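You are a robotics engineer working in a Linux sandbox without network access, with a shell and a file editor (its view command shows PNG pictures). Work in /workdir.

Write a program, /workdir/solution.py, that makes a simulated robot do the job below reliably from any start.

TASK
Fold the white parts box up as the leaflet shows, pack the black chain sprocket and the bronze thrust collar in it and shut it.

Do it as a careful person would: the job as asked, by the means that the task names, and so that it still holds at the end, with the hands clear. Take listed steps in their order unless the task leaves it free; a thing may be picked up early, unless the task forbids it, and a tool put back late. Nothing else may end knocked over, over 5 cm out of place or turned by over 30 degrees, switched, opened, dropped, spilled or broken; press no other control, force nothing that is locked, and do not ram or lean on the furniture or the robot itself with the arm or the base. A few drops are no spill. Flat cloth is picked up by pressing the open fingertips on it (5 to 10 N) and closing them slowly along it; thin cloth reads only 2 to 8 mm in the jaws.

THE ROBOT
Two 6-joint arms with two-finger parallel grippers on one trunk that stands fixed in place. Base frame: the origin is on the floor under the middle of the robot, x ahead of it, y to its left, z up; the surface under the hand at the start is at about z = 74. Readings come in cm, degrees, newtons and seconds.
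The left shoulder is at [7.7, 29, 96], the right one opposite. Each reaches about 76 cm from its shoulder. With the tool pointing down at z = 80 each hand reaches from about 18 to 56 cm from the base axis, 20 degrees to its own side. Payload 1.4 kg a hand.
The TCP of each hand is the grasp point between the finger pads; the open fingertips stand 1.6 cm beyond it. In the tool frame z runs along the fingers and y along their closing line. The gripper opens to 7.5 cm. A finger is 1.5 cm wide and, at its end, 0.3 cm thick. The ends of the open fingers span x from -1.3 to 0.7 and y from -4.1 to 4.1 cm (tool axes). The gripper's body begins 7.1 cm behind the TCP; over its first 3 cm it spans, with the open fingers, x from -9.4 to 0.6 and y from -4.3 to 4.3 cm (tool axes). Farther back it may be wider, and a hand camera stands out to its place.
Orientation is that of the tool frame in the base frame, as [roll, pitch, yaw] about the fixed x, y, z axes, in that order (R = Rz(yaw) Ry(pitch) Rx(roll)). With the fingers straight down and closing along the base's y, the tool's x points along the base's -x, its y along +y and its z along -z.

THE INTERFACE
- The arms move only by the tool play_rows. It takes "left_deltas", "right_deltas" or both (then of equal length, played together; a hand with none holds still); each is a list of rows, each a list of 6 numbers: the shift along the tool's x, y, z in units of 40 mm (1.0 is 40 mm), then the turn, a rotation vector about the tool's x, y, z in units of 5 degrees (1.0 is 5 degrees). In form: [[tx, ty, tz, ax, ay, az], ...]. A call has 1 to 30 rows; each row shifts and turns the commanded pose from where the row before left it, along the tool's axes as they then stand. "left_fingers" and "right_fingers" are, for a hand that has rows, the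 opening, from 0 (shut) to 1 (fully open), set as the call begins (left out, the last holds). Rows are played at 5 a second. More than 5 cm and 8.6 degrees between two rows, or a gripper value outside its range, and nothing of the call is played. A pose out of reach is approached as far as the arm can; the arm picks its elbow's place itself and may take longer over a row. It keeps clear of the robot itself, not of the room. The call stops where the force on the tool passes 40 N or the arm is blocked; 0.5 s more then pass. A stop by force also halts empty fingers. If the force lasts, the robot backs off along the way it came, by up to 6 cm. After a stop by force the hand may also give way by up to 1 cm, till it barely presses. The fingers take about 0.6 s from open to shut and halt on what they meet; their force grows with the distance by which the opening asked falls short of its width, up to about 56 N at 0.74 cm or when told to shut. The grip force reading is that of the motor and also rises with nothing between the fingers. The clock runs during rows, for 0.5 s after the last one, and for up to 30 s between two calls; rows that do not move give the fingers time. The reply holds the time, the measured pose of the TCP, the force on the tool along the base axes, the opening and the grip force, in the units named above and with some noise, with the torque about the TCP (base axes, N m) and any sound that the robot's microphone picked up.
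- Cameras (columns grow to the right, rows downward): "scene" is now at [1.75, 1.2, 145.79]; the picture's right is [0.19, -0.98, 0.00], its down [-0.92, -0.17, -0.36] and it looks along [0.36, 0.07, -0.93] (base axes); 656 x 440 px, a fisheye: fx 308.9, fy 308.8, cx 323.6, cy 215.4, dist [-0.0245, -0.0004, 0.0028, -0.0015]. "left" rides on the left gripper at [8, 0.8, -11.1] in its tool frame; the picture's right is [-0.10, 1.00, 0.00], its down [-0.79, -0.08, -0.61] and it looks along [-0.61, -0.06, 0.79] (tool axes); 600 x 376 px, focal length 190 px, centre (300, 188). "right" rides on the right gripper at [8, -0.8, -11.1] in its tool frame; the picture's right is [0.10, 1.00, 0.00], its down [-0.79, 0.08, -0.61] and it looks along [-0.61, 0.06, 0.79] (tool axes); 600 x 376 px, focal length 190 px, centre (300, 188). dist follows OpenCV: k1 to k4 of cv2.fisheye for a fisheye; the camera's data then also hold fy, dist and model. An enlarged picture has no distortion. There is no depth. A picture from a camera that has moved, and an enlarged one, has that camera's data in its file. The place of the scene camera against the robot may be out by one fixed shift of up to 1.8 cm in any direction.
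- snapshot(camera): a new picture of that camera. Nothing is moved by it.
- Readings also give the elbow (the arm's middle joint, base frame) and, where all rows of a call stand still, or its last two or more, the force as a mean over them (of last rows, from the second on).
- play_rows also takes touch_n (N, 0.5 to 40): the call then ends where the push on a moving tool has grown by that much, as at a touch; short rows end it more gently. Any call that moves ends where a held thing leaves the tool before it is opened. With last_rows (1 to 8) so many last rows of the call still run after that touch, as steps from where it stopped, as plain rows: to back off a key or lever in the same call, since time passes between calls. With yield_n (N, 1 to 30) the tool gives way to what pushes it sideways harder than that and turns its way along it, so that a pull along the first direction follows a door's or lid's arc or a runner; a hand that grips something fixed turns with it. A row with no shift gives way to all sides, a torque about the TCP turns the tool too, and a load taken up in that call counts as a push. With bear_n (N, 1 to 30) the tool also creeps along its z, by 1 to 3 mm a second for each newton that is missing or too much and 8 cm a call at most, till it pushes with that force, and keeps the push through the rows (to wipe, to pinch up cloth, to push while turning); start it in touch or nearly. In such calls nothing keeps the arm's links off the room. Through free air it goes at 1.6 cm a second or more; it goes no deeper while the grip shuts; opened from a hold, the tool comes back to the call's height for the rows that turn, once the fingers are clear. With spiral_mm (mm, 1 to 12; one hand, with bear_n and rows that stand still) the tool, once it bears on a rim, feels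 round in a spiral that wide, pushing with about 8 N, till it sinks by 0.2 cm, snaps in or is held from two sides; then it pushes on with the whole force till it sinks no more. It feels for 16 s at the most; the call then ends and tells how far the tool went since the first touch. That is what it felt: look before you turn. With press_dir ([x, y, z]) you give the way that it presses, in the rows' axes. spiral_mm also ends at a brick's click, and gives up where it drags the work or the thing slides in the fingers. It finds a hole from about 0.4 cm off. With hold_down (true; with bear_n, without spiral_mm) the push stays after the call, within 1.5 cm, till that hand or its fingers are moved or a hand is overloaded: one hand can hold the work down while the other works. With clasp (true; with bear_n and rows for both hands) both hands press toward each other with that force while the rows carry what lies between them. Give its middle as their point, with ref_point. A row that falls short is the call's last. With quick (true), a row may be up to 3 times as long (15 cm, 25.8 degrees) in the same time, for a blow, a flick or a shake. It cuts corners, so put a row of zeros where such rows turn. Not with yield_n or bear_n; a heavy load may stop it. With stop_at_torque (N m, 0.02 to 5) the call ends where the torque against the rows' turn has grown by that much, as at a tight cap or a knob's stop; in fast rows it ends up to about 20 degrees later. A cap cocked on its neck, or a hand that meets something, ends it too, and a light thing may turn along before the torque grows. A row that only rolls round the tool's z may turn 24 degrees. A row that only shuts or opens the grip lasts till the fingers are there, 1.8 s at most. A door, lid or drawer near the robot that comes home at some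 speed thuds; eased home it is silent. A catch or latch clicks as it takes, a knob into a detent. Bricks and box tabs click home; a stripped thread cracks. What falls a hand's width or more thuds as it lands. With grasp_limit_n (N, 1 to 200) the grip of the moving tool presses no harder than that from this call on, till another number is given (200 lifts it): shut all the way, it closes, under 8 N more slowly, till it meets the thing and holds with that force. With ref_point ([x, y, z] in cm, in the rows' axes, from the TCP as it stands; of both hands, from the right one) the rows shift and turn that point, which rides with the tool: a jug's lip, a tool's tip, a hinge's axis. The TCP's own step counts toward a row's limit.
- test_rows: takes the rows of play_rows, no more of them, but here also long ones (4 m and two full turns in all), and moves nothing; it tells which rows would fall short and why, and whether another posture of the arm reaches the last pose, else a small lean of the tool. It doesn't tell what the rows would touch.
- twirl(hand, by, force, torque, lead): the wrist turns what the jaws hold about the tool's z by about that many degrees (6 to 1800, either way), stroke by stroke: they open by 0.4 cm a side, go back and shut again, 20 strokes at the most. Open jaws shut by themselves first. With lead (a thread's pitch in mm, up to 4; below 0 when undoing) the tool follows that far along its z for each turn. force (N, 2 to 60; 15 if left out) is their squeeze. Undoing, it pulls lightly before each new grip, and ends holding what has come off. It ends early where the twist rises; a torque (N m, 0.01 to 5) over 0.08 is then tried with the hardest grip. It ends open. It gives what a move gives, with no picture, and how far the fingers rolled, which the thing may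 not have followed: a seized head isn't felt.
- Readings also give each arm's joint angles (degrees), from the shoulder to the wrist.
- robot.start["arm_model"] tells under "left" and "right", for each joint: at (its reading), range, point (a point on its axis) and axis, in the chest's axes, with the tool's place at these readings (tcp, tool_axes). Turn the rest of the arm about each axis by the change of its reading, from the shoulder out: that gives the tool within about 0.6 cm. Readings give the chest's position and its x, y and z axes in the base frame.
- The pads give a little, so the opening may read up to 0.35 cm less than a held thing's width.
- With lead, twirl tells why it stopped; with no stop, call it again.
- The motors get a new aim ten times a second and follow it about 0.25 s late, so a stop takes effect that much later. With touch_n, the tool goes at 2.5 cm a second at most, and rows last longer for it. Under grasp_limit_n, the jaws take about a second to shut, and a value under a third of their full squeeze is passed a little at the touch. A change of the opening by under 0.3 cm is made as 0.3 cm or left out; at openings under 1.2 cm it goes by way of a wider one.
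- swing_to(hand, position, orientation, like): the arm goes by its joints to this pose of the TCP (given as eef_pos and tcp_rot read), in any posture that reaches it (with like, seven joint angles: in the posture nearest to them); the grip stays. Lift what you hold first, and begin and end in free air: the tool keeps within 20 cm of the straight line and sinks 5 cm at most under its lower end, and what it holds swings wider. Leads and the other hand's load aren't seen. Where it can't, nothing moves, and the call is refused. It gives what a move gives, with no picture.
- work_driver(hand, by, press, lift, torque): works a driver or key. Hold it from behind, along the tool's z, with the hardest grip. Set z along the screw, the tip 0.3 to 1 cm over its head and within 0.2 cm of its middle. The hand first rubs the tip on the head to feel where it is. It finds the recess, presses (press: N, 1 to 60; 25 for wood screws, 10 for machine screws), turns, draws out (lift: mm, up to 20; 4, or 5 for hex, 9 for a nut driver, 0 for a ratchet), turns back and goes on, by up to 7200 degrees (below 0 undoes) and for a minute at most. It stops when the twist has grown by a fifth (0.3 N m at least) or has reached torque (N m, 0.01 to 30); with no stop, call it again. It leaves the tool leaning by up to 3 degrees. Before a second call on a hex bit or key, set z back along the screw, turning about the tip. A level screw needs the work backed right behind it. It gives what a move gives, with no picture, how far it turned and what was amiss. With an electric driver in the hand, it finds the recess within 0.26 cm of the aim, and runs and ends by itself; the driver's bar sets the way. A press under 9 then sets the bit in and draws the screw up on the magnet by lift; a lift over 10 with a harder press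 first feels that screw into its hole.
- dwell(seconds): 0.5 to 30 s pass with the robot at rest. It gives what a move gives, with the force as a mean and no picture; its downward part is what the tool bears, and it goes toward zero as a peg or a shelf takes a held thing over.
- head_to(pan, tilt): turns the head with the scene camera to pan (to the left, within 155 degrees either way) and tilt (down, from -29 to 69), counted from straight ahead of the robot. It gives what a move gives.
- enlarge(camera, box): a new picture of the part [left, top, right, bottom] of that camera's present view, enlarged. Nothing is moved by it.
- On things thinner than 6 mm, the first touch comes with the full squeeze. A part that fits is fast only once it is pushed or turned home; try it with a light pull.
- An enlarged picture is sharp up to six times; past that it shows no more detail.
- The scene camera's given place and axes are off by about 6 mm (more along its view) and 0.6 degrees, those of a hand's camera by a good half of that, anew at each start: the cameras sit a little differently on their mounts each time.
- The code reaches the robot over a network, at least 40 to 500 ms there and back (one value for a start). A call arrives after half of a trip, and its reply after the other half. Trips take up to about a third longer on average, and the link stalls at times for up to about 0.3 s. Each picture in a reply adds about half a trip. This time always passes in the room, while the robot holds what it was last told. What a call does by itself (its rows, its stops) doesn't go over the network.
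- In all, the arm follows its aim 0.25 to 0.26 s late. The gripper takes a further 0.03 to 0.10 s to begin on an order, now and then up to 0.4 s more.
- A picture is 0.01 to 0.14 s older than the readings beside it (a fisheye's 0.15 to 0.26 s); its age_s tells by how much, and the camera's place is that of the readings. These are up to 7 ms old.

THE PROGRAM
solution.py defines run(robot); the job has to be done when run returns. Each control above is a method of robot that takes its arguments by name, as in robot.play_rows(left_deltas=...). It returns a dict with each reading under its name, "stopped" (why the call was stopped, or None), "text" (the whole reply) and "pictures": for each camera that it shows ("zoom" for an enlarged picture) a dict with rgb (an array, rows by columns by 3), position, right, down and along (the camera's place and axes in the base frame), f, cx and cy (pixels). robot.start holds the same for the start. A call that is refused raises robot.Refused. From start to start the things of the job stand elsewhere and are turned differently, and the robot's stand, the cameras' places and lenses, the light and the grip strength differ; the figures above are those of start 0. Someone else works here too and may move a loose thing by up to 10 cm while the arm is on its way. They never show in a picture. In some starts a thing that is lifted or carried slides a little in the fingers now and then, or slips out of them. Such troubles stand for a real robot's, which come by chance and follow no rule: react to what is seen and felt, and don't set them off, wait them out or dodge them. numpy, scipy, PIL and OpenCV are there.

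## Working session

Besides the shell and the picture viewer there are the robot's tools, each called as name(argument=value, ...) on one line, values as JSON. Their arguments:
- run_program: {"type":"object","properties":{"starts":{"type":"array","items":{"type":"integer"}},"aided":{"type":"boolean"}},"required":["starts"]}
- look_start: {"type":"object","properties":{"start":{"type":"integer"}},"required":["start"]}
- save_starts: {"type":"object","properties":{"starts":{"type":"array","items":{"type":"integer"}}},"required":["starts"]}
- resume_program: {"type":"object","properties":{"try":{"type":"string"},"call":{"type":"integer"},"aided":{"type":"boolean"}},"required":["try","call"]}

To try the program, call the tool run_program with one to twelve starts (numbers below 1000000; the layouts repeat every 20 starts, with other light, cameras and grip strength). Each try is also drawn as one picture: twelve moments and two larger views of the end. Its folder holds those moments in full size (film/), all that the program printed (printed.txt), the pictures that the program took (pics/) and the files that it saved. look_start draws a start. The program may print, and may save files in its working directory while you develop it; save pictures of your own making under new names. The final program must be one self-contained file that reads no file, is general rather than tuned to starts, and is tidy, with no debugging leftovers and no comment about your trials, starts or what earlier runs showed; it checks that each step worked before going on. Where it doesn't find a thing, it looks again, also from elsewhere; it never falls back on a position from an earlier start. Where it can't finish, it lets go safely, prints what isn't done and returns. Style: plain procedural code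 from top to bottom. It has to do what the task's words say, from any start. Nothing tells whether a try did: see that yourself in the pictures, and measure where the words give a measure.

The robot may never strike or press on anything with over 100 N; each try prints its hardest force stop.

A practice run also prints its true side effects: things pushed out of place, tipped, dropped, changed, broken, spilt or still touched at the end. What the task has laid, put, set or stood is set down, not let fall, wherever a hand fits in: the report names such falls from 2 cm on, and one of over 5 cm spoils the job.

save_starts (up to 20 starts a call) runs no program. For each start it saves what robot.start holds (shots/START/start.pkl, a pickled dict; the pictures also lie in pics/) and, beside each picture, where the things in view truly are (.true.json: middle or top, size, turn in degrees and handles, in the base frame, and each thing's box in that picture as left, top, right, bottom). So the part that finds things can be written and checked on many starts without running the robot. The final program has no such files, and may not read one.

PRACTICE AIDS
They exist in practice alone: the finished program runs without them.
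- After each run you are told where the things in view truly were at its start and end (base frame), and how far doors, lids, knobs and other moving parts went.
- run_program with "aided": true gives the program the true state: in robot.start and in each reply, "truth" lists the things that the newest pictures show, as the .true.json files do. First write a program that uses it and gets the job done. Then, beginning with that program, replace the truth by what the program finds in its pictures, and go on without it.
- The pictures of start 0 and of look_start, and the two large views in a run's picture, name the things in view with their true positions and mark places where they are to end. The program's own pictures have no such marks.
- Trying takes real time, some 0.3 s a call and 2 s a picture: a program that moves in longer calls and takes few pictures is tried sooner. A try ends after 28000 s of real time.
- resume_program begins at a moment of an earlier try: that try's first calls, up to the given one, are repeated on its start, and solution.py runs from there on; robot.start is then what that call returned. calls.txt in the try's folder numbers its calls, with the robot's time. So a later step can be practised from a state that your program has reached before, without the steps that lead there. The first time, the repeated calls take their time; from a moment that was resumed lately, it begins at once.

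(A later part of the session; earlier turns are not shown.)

```bash
cd /workdir; grep -vE "park|travel|rise|let_go:" runs/096_start65/trace.txt | sed -E 's/ +/ /g; s/front=90 //; s/top=[0-9]+ //; s/inner=[0-9]+ //; s/ e--=90//; s/ e\+-=9[01]//; s/ s-=[0-9]+//; s/ s\+=[0-9]+//; s/ g [0-9]+//' | cut -c1-215 | head -95
```

```text
 >> taken
 look 0 #559 l ok=True 269/0.68 dpose [ 1.9 -2.5] -2.0 {'top': 2.3, 'inner': -2.1, 'flap': -3.7, 'e++': 4.6} 0.2s flap=59 w-=93 e-+=87 w+=93 e++=81 B[38.5, 2.3, 74.1],2,0
#562 touch_down:2 r [-1.2 -6.9 7.1] d [-0.2 0.4 0.1] F [ 0. -0. 2.] op 0.00 flap=59 w-=93 e-+=87 w+=93 e++=81 B[38.5, 2.3, 74.1],2,0
#563 touch_down:3 r [-1.2 -6.9 6.1] d [-0.5 0.4 0.1] F [-1. -1. 16.] op 0.00 flap=59 w-=93 e-+=87 w+=93 e++=81 B[38.5, 2.3, 74.1],2,0
 look 1 #564 l ok=True 248/0.65 dpose [ 1.9 -2.1] -2.1 {'top': 2.2, 'inner': -2.0, 'flap': -4.3, 'e++': 4.1} 0.2s flap=59 w-=93 e-+=87 w+=93 e++=81 B[38.5, 2.3, 74.1],2,0
#565 lift_lid:9 l [-1.1 29. 2.3] d [-0.1 -0.3 0. ] F [0. 1. 2.] op 3.94 flap=59 w-=93 e-+=87 w+=93 B[38.5, 2.3, 74.1],2,0
#566 lift_lid:10 l [-1.1 29. 2.3] d [-0. 0. -0.2] F [-1. 2. 2.] op 0.24 flap=56 w-=93 e-+=87 w+=93 B[38.5, 2.3, 74.1],2,0
#567 lift_lid:11 l [-1.2 17.3 18.6] d [ 0. -0.3 -0.3] F [-3. 5. -2.] op 0.24 lid=42 flap=57 w-=93 e-+=87 w+=93 B[38.7, 2.7, 74.4],2,2
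#568 lift_lid:12 l [-1.2 17.3 18.6] d [-0. -0.2 -0.2] F [-3. 4. -2.] op 0.24 lid=41 flap=58 w-=93 e-+=87 w+=93 B[38.6, 2.7, 74.4],2,2
#569 lift_lid:13 l [-1.1 26.3 10.8] d [-1. 0.2 -0.1] F [-1. 1. 3.] op 0.24 lid=20 flap=50 w-=93 e-+=87 w+=93 B[38.4, 2.9, 74.1],3,0
#570 lift_lid:14 l [-1.1 26.3 10.8] d [ 0.1 -0.1 0.1] F [-0. -0. 2.] op 4.05 lid=18 flap=50 w-=93 e-+=87 w+=93 B[38.4, 2.9, 74.1],3,0
#571 lift_lid:15 l [-1.1 25. 18. ] d [ 0.3 -0.4 0.2] F [-5. 1. -1.] op 4.05 lid=18 flap=50 w-=93 e-+=87 w+=93 B[38.4, 2.9, 74.1],3,0
 look 2 #572 l ok=True 229/0.65 dpose [ 2. -2.1] -2.1 {'front': 2.9, 'top': 2.2, 'inner': -2.1, 'lid': -10.3, 'flap': 4.2} 1.5s lid=18 flap=50 w-=93 e-+=87 w+=93 B[38.4, 2.9, 74.1],3,0
== 1107 #572 lift_lid lid l lid=18 flap=50 w-=93 e-+=87 w+=93 B[38.4, 2.9, 74.1],3,0
#573 swing_lid:5 l [-1.2 22.4 2. ] d [-0.2 -0.4 0.2] F [-3. 4. 5.] op 0.00 back=3 lid=29 flap=70 w-=93 w+=93 B[38.6, 2.8, 74.1],2,0
#574 swing_lid:8 l [-1.2 16.1 8.2] d [ 0.4 0.1 -0.1] F [ 3. 2. -4.] op 0.00 back=24 lid=41 flap=58 w-=93 e-+=87 w+=93 B[38.6, 2.8, 74.1],2,0
#575 swing_lid:8 l [-1.2 12.3 9.6] d [0.6 0. 0.2] F [-1. 2. -4.] op 3.71 back=28 lid=75 flap=58 w-=93 e-+=87 w+=93 B[38.6, 2.8, 74.1],2,0
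#576 swing_lid:8 l [-1.2 9.6 8.6] d [ 2. -0. 1.4] F [-4. 3. 4.] op 7.51 back=43 lid=77 flap=58 w-=100 e-+=137 w+=99 B[38.6, 2.8, 74.1],2,0
#577 swing_lid:8 l [-1.2 5.8 7.4] d [2. 0.5 1.3] F [-5. 6. 7.] op 7.48 back=55 lid=98 flap=58 w-=110 e-+=164 w+=111 e++=162 B[38.6, 2.8, 74.1],2,0
#578 swing_lid:8 l [-1.2 5. 6.6] d [2.5 0.9 1.8] F [-4. 9. 13.] op 7.48 back=56 lid=112 flap=58 w-=110 e-+=172 w+=110 e++=172 B[38.8, 2.6, 74.1],1,0
#579 swing_lid:11 r [-1.2 -7.1 6.9] d [-0.4 -0.4 -0.7] F [ 1. -2. -2.] op 0.00 back=56 lid=112 flap=58 w-=110 e-+=172 w+=110 e++=172 B[38.8, 2.6, 74.1],1,0
#580 swing_lid:12 r [ -1.2 -12.5 10.5] d [-0.1 0.2 -0.2] F [ 0. 0. -2.] op 0.00 back=56 lid=112 flap=58 w-=110 e-+=172 w+=110 e++=172 B[38.9, 2.6, 74.1],1,0
== 1125 #580 swing_lid lid l back=56 lid=112 flap=58 w-=110 e-+=172 w+=110 e++=172 B[38.9, 2.6, 74.1],1,0
 look 3 #581 r ok=True 93/0.62 dpose [ 1.6 -2.2] -2.7 {'front': 3.0, 'top': 2.4, 'inner': -2.2, 'back': 33.7, 'lid': -32.7, 'flap': 16.8, 'w-': -15.1, 'e-+': -82.2, 'w+': -18.0, 'e++': -82.1} 4.6s back=56 lid=112 fl
== 1125 #581 tuck_flap lid l back=56 lid=112 flap=58 w-=110 e-+=172 w+=110 e++=172 B[38.9, 2.6, 74.1],1,0
#582 turn_lid:5 l [-1.4 1.5 6. ] d [ 2.4 -0.7 1.9] F [-2. 3. 5.] op 7.51 back=49 lid=115 flap=58 w-=104 e-+=172 w+=104 e++=172 B[38.9, 2.2, 74.1],0,0
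#583 press_home:7 l [-1.3 1.5 6.1] d [ 2.3 -0.8 1.7] F [0. 2. 5.] op 7.51 back=49 lid=116 flap=58 w-=107 e-+=172 w+=107 e++=172 B[38.9, 2.2, 74.1],0,0
#584 press_home:8 l [-1.3 1.8 8.3] d [ 0.1 0. -0.3] F [-0. -0. -3.] op 7.51 back=49 lid=116 flap=58 w-=107 e-+=172 w+=107 e++=172 B[38.7, 2.3, 74.1],1,0
 look 4 #585 r ok=True 69/0.53 dpose [ 1.7 -2.2] -2.8 {'front': 3.2, 'top': 2.4, 'inner': -2.4, 'back': 41.1, 'lid': -39.7, 'flap': 31.9, 'w-': -12.4, 'e-+': -82.3, 'w+': -15.2, 'e++': -82.1} 0.5s back=49 lid=116 fl
#586 press_home:7 l [-1.3 1.5 6.1] d [0.6 0.2 0.8] F [-5. 4. 21.] op 7.51 back=48 lid=120 flap=58 w-=120 e-+=172 w+=120 e++=172 B[39.2, 1.8, 74.1],-1,0
#587 press_home:8 l [-1.3 1.8 8.3] d [-0.1 0.2 -0.3] F [ 1. -1. -2.] op 7.51 back=47 lid=119 flap=58 w-=111 e-+=172 w+=111 B[39.2, 1.8, 74.1],-1,0
 look 5 #588 r ok=True 73/0.56 dpose [ 1.7 -2. ] -2.1 {'front': 2.8, 'top': 2.4, 'inner': -2.4, 'back': 42.4, 'lid': -41.4, 'flap': 31.8, 'w-': -16.7, 'e-+': -82.2, 'w+': -19.5} 0.5s back=47 lid=119 flap=58 w-=111 e
#589 press_home:11 l [-1.3 3.5 14.1] d [ 0.3 -0.1 0.1] F [ 1. -1. -3.] op 7.51 back=47 lid=119 flap=58 w-=111 e-+=172 w+=111 B[39.2, 1.8, 74.1],-1,0
 look 6 #590 r ok=True 72/0.52 dpose [ 1.7 -2.2] -2.2 {'front': 2.8, 'top': 2.4, 'inner': -2.5, 'back': 42.8, 'lid': -41.0, 'flap': 31.9, 'w-': -16.7, 'e-+': -82.2, 'w+': -19.5} 0.7s back=47 lid=119 flap=58 w-=111 e
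PRINT #590 the lid doesn't stay shut; trying again
== 1170 #600 let_go back=47 lid=119 flap=58 w-=111 e-+=172 w+=111 B[39.2, 1.8, 74.1],-1,0
 look 7 #602 s ok=True 73/0.47 dpose [0.7 4.1] 0.1 {'front': 2.2, 'top': 2.4, 'inner': -2.5, 'back': 19.0, 'lid': -29.1, 'flap': -4.1, 'w-': -16.7, 'e-+': -90.0, 'w+': -19.5, 'e++': -90.0} 23.8s back=47 lid=119 flap
 look 8 #604 l ok=True 56/0.44 dpose [3.4 3.8] 0.5 {'front': 2.2, 'top': 2.4, 'inner': -2.5, 'back': 7.0, 'lid': -20.1, 'flap': -4.0, 's-': 5.7, 'w-': -16.7, 'e-+': -90.0, 'e++': -90.0} 3.0s back=47 lid=119 flap=58 
#607 touch_down:2 r [-1.2 -6.9 7.1] d [0.1 0.5 1. ] F [-6. -2. 2.] op 0.00 back=47 lid=119 flap=58 w-=111 e-+=172 e++=172 B[39.2, 1.8, 74.1],-1,0
#608 touch_down:3 r [-1.2 -6.9 6.1] d [0. 0.9 1.2] F [-0. -1. 16.] op 0.00 back=48 lid=120 flap=58 w-=122 e-+=172 e++=172 B[39.2, 1.8, 74.1],-1,0
 look 9 #609 l ok=True 63/0.47 dpose [3.7 3.4] 0.6 {'front': 2.2, 'top': 2.4, 'inner': -2.5, 'back': 6.2, 'lid': -22.4, 'flap': -4.0, 's-': 5.8, 'w-': -27.9, 'e-+': -90.0, 'e++': -90.0} 0.3s back=48 lid=120 flap=58 
== 1210 #609 lift_lid lid l back=48 lid=120 flap=58 w-=122 e-+=172 e++=172 B[39.2, 1.8, 74.1],-1,0
#610 swing_lid:8 l [-1.2 16.1 8.2] d [-0.3 -0.1 -0.4] F [0. 1. 2.] op 0.00 back=49 lid=120 flap=58 w-=125 e-+=172 e++=172 B[39.2, 1.8, 74.1],-1,0
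#611 swing_lid:8 l [-1.2 12.3 9.6] d [-0. -0.1 0. ] F [ 2. 1. -4.] op 3.71 back=49 lid=120 flap=58 w-=126 e-+=172 e++=172 B[39.2, 1.8, 74.1],-1,0
#612 swing_lid:8 l [-1.2 9.6 8.6] d [0.3 0. 0.2] F [-1. -1. -1.] op 7.51 back=50 lid=120 flap=58 w-=126 e-+=172 e++=172 B[39.2, 1.8, 74.1],-1,0
#613 swing_lid:8 l [-1.2 5.8 7.4] d [-0.4 -0.1 -0.3] F [-4. 1. 1.] op 7.51 back=50 lid=120 flap=58 w-=126 e-+=172 e++=172 B[39.2, 1.8, 74.1],-1,0
#614 swing_lid:8 l [-1.2 5. 6.6] d [-0.2 0.2 -0.2] F [1. 1. 2.] op 7.51 back=50 lid=120 flap=58 w-=126 e-+=172 e++=172 B[39.2, 1.8, 74.1],-1,0
#615 swing_lid:11 r [-1.2 -7.1 6.9] d [-0.2 0.4 0.7] F [-0. 1. -2.] op 0.00 back=50 lid=119 flap=58 w-=123 e-+=172 e++=172 B[39.2, 1.8, 74.1],-1,0
#616 swing_lid:12 r [ -1.2 -12.5 10.5] d [-0.1 -0.3 -0.4] F [-0. 1. -3.] op 0.00 back=34 lid=97 flap=58 w-=102 e-+=158 e++=158 B[39.2, 1.8, 74.1],-1,0
== 1222 #616 swing_lid lid l back=34 lid=97 flap=58 w-=102 e-+=158 e++=158 B[39.2, 1.8, 74.1],-1,0
 look 10 #617 r ok=False 0/0.00 dpose [3.7 3.4] 0.6 {'front': 2.1, 'top': 7.8, 'inner': -7.7, 'back': 56.3, 'lid': -39.9, 'flap': -3.9, 's-': 5.9, 'w-': -6.9, 'e-+': -68.5, 'w+': -9.7, 'e++': -68.5} 6.9s back=34 lid
PRINT #617 the lid isn't seen over the box; trying again
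== 1245 #627 let_go back=30 lid=76 flap=58 w-=93 e-+=104 w+=93 e++=104 B[39.2, 1.8, 74.1],-1,0
 look 11 #629 s ok=False 0/0.00 dpose [3.7 4.8] -16.2 {'front': 2.1, 'top': 7.8, 'inner': -7.7, 'back': 60.2, 'lid': -18.6, 'flap': -3.9, 's-': 5.8, 'e-+': -21.5, 'e++': -21.5} 23.8s back=30 lid=76 flap=58 w-=93 e-+
 look 12 #631 s ok=False 0/0.00 dpose [5.1 4.8] -12.0 {'front': 2.1, 'top': 7.8, 'inner': -7.7, 'back': 60.2, 'lid': -18.6, 'flap': -3.9, 's-': 5.8, 'e-+': -21.5, 'e++': -21.5} 22.3s back=30 lid=76 flap=58 w-=93 e-+
 look 13 #633 s ok=False 0/0.00 dpose [3.7 4.8] -16.2 {'front': 2.1, 'top': 7.8, 'inner': -7.7, 'back': 60.2, 'lid': -18.6, 'flap': -3.9, 's-': 5.8, 'e-+': -21.5, 'e++': -21.5} 21.7s back=30 lid=76 flap=58 w-=93 e-+
 look 14 #635 l ok=False 0/0.00 dpose [3.7 3.4] 0.6 {'front': 2.1, 'top': 7.8, 'back': 60.2, 'lid': -18.6, 'flap': -3.9, 's-': 5.8, 'e-+': -21.5, 'e++': -21.5} 21.7s back=30 lid=76 flap=58 w-=93 e-+=104 w+=93 e++=10
 look 15 #637 l ok=False 0/0.00 dpose [3.7 3.4] 0.6 {'top': 7.8, 'back': 60.2, 'lid': -18.6, 'flap': -3.9, 's-': 5.8, 'e-+': -21.5, 'e++': -21.5} 22.1s back=30 lid=76 flap=58 w-=93 e-+=104 w+=93 e++=104 B[39.2, 1.8,
#638 look:6 l [-1.1 25. 18. ] d [-0.3 -0.1 -0.2] F [1. 0. 2.] op 7.51 back=30 lid=76 flap=58 w-=93 e-+=104 w+=93 e++=104 B[39.2, 1.8, 74.1],-1,0
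PRINT #638 the box isn't seen; trying again
== 1372 #644 let_go back=30 lid=76 flap=58 w-=93 e-+=104 w+=93 e++=104 B[39.2, 1.8, 74.1],-1,0
 look 16 #646 s ok=False 0/0.00 dpose [3.7 4.8] -16.2 {'front': 2.1, 'top': 7.8, 'inner': -7.7, 'back': 60.2, 'lid': -18.6, 'flap': -3.9, 's-': 5.8, 'e-+': -21.5, 'e++': -21.5} 23.5s back=30 lid=76 flap=58 w-=93 e-+
 look 17 #648 s ok=False 0/0.00 dpose [5.1 4.8] -12.0 {'front': 2.1, 'top': 7.8, 'inner': -7.7, 'back': 60.2, 'lid': -18.6, 'flap': -3.9, 's-': 5.8, 'e-+': -21.5, 'e++': -21.5} 23.9s back=30 lid=76 flap=58 w-=93 e-+
 look 18 #650 s ok=False 0/0.00 dpose [6.5 3.4] -7.8 {'front': 2.1, 'top': 7.8, 'inner': -7.7, 'back': 60.2, 'lid': -18.6, 'flap': -3.9, 's-': 5.8, 'e-+': -21.5, 'e++': -21.5} 24.5s back=30 lid=76 flap=58 w-=93 e-+=
 look 19 #652 l ok=False 0/0.00 dpose [3.7 3.4] 0.6 {'front': 2.1, 'top': 7.8, 'back': 60.2, 'lid': -18.6, 'flap': -3.9, 's-': 5.8, 'e-+': -21.5, 'e++': -21.5} 23.6s back=30 lid=76 flap=58 w-=93 e-+=104 w+=93 e++=10
 look 20 #654 l ok=False 0/0.00 dpose [3.7 3.4] 0.6 {'top': 7.8, 'back': 60.2, 'lid': -18.6, 'flap': -3.9, 's-': 5.8, 'e-+': -21.5, 'e++': -21.5} 22.8s back=30 lid=76 flap=58 w-=93 e-+=104 w+=93 e++=104 B[39.2, 1.8,
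#655 look:6 l [-1.1 25. 18. ] d [-0.1 -0.2 -0.1] F [1. 0. 2.] op 7.51 back=30 lid=76 flap=58 w-=93 e-+=104 w+=93 e++=104 B[39.2, 1.8, 74.1],-1,0
PRINT #655 the box isn't seen; trying again
== 1506 #661 let_go back=30 lid=76 flap=58 w-=93 e-+=104 w+=93 e++=104 B[39.2, 1.8, 74.1],-1,0
 look 21 #663 s ok=False 0/0.00 dpose [3.7 4.8] -16.2 {'front': 2.1, 'top': 7.8, 'inner': -7.7, 'back': 60.2, 'lid': -18.6, 'flap': -3.9, 's-': 5.8, 'e-+': -21.5, 'e++': -21.5} 24.2s back=30 lid=76 flap=58 w-=93 e-+
 look 22 #665 s ok=False 0/0.00 dpose [3.7 4.8] -16.2 {'front': 2.1, 'top': 7.8, 'inner': -7.7, 'back': 60.2, 'lid': -18.6, 'flap': -3.9, 's-': 5.8, 'e-+': -21.5, 'e++': -21.5} 23.7s back=30 lid=76 flap=58 w-=93 e-+
 look 23 #667 s ok=False 0/0.00 dpose [2.3 4.8] -16.2 {'front': 2.1, 'top': 7.8, 'inner': -7.7, 'back': 60.2, 'lid': -18.6, 'flap': -3.9, 's-': 5.8, 'e-+': -21.5, 'e++': -21.5} 23.5s back=30 lid=76 flap=58 w-=93 e-+
 look 24 #669 l ok=False 0/0.00 dpose [3.7 3.4] 0.6 {'front': 2.1, 'top': 7.8, 'back': 60.2, 'lid': -18.6, 'flap': -3.9, 's-': 5.8, 'e-+': -21.5, 'e++': -21.5} 22.3s back=30 lid=76 flap=58 w-=93 e-+=104 w+=93 e++=10
 look 25 #671 l ok=False 0/0.00 dpose [3.7 3.4] 0.6 {'front': 2.1, 'top': 7.8, 'back': 60.2, 'lid': -18.6, 'flap': -3.9, 's-': 5.8, 'e-+': -21.5, 'e++': -21.5} 22.0s back=30 lid=76 flap=58 w-=93 e-+=104 w+=93 e++=10
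#672 look:6 l [-1.1 25. 18. ] d [ 0.1 -0.1 0. ] F [0. 0. 1.] op 7.51 back=30 lid=76 flap=58 w-=93 e-+=104 w+=93 e++=104 B[39.2, 1.8, 74.1],-1,0
PRINT #672 the box isn't seen; trying again
== 1638 #678 let_go back=30 lid=76 flap=58 w-=93 e-+=104 w+=93 e++=104 B[39.2, 1.8, 74.1],-1,0
 look 26 #680 s ok=False 0/0.00 dpose [3.7 4.8] -16.2 {'front': 2.1, 'top': 7.8, 'inner': -7.7, 'back': 60.2, 'lid': -18.6, 'flap': -3.9, 's-': 5.8, 'e-+': -21.5, 'e++': -21.5} 22.8s back=30 lid=76 flap=58 w-=93 e-+
 look 27 #682 s ok=False 0/0.00 dpose [3.7 4.8] -12.0 {'front': 2.1, 'top': 7.8, 'inner': -7.7, 'back': 60.2, 'lid': -18.6, 'flap': -3.9, 's-': 5.8, 'e-+': -21.5, 'e++': -21.5} 22.8s back=30 lid=76 flap=58 w-=93 e-+
 look 28 #684 s ok=False 0/0.00 dpose [6.5 3.4] -7.8 {'front': 2.1, 'top': 7.8, 'inner': -7.7, 'back': 60.2, 'lid': -18.6, 'flap': -3.9, 's-': 5.8, 'e-+': -21.5, 'e++': -21.5} 24.3s back=30 lid=76 flap=58 w-=93 e-+=
 look 29 #686 l ok=False 0/0.00 dpose [3.7 3.4] 0.6 {'front': 2.1, 'top': 7.8, 'back': 60.2, 'lid': -18.6, 'flap': -3.9, 's-': 5.8, 'e-+': -21.5, 'e++': -21.5} 25.5s back=30 lid=76 flap=58 w-=93 e-+=104 w+=93 e++=10
 look 30 #688 l ok=False 0/0.00 dpose [3.7 3.4] 0.6 {'top': 7.8, 'back': 60.2, 'lid': -18.6, 'flap': -3.9, 's-': 5.8, 'e-+': -21.5, 'e++': -21.5} 24.0s back=30 lid=76 flap=58 w-=93 e-+=104 w+=93 e++=104 B[39.2, 1.8,
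#689 look:6 l [-1.1 25. 18. ] d [-0.3 -0.3 -0.3] F [1. 1. 2.] op 7.51 back=30 lid=76 flap=58 w-=93 e-+=104 w+=93 e++=104 B[39.2, 1.8, 74.1],-1,0
PRINT #689 FAILED the box isn't seen
== 1772 #695 let_go back=30 lid=76 flap=58 w-=93 e-+=104 w+=93 e++=104 B[39.2, 1.8, 74.1],-1,0
== 1773 #697 end back=30 lid=76 flap=58 w-=93 e-+=104 w+=93 e++=104 B[39.2, 1.8, 74.1],-1,0
PRINT #697 1773 #697 end back=30 lid=76 flap=58 w-=93 e-+=104 w+=93 e++=104 B[39.2, 1.8, 74.1],-1,0
PRINT #697 real 2024
```

View /workdir/runs/096_start65/film.png

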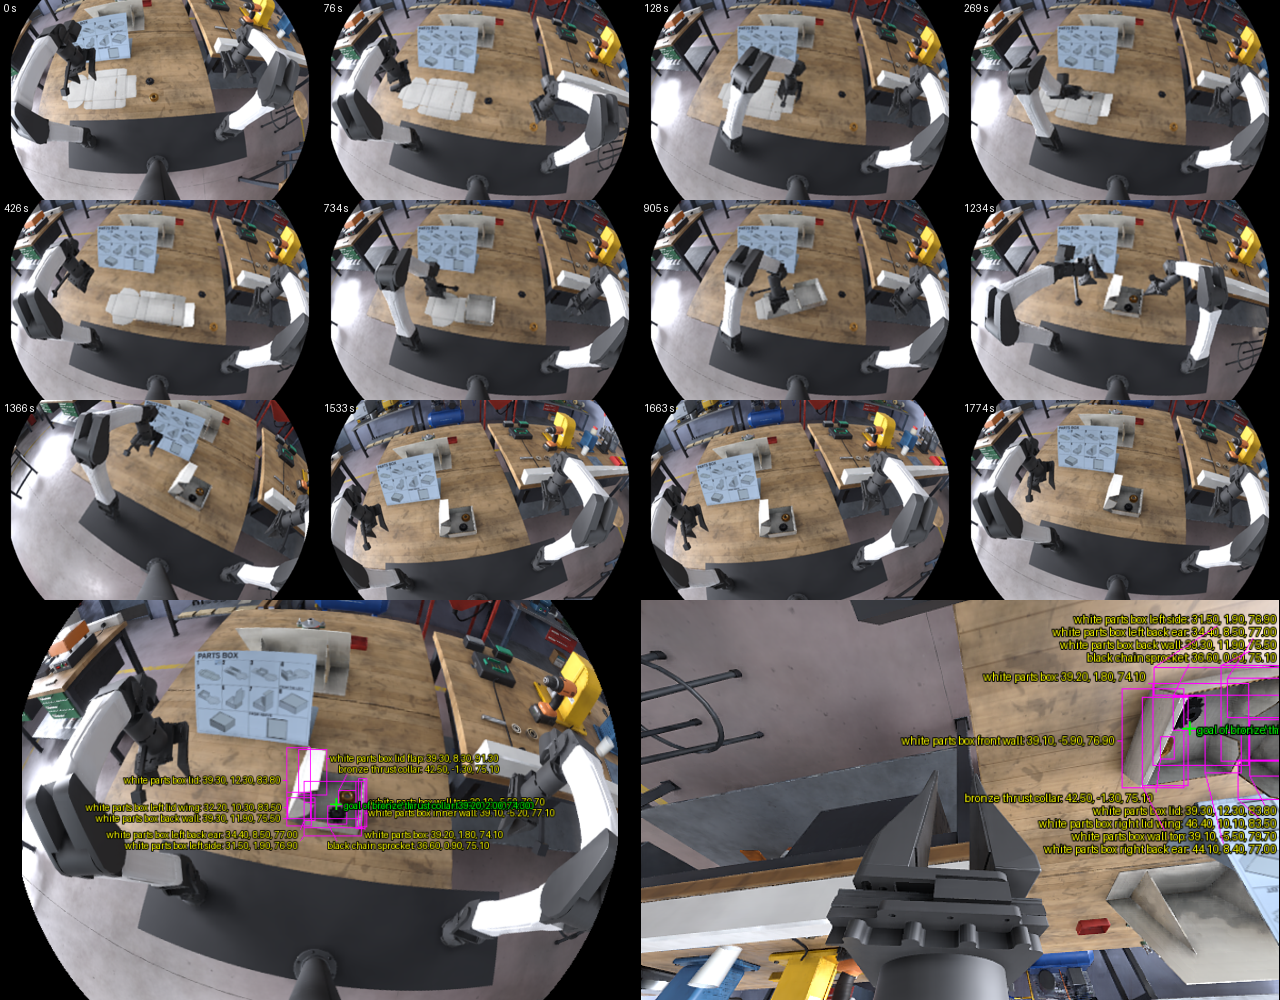

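```bash
cd /workdir; ls; wc -l src/*.py; cat src/m_steps.py src/n_main.py src/z_run.py
```

```text
__pycache__
b.sh
ck.py
dev
dry.py
mont.py
pics
runs
shots
solution.py
src
src_038
src_039
src_041
src_042
src_048
src_049
src_058
src_075
src_082
src_083
src_087
src_094
src_095
start0
tmp
tr.sh
trace.txt
  136 src/a_arm.py
  104 src/b_box.py
  183 src/c_motion.py
  294 src/d_vision.py
  154 src/e_plan.py
  155 src/f_look.py
  136 src/g_fold.py
  221 src/h_two.py
  159 src/k_pack.py
  196 src/l_lid.py
   16 src/m_steps.py
   34 src/n_main.py
   19 src/z_run.py
 1807 total


# ---------------------------------------------------------------- the job

def list_steps():
    """Each step's name, its function, the ways to do it and the angles for its flap."""
    far = 1 if np.cos(S.x[2]) > 0 else -1
    steps = [("creasing the inner wall", fold_flap, ways_to_fold("inner", low_only=True), 15)]
    steps += [("raising a side wall", fold_flap, ways_to_fold(("side", s)), SIDE_LEAST) for s in (far, -far)]
    steps += [("turning an ear in", fold_ear, ways_to_turn(("ear", s, t), on_blank(*hold)))
              for t, hold in ((-1, (20, 10)), (1, (-10.5, -30))) for s in (-far, far)]
    steps += [("rolling the front wall", roll_front, ways_to_roll())]
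    steps += [("folding a wing", fold_flap, ways_to_fold(("wing", s)), 89) for s in (far, -far)]
    # The flap is left springy: by pressing on the front wall it keeps the lid shut.
    steps += [("folding the lid's flap", fold_flap, ways_to_fold("flap"), 50, 113)]
    return steps + [("packing the parts", pack, ways_to_pack()), ("shutting the lid", shut_lid, ways_to_shut())]


def let_go():
    """Eases both hands off whatever they touch and parks them."""
    for arm in sorted(S.arms.values(), key=lambda arm: arm.force[2], reverse=True):
        if arm.loaded and arm.opening > 2:
            point, R = pose_at(arm, arm.aim)
            with suppress(Failed):
                move(arm, [to_box(np.r_[point[:2], TABLE + HUB_GRIP], R)], touch_n=8)
        arm.loaded, (point, R) = False, pose_at(arm, arm.aim)
        if point[2] < TABLE + S.safe_height - 0.5:
            with suppress(Failed):
                move(arm, [to_box(point, R)], opening=arm.opening + 2.5, force=[0, 0, 0], rows=3)
                move(arm, [to_box(point - R[:, 2] * min(4, TABLE + S.safe_height - point[2]), R)])
            with suppress(Failed):
                rise(arm, S.safe_height + 1)
        with suppress(Failed):
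            park(arm)
        swing(arm, parked(arm, 0))


def attempt(step, *arguments):
    """Does a step; where it goes wrong, lets go, finds everything anew and tries again."""
    for tries_left in reversed(range(6)):
        try:
            return step(*arguments)
        except Failed as trouble:
            if not tries_left:
                raise
            print(f"{trouble}; trying again")
            let_go()
            with suppress(Failed):
                find_box(12, 30)
            find_parts(len(S.parts))


def run(robot):
    to_do = ["folding the box", "packing the parts", "shutting the lid"]
    try:
        get_ready(robot)
        for arm in S.arms.values():
            attempt(calibrate, arm)
        attempt(put_aside)
        steps = list_steps()
        for k, (_, step, *arguments) in enumerate(steps):
            to_do = [name for name, *_ in steps[k:]]
            S.next_steps = [ways for _, _, ways, *_ in steps[k + 1:]]
            attempt(step, *arguments)
        print("The box is folded, packed and shut.")
    except Exception as trouble:  # whatever it is, the hands have to let go
        print(f"Stopped, because {trouble}. Not done: {', '.join(to_do)}.")
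    with suppress(Failed, robot.Refused):
        let_go()
```

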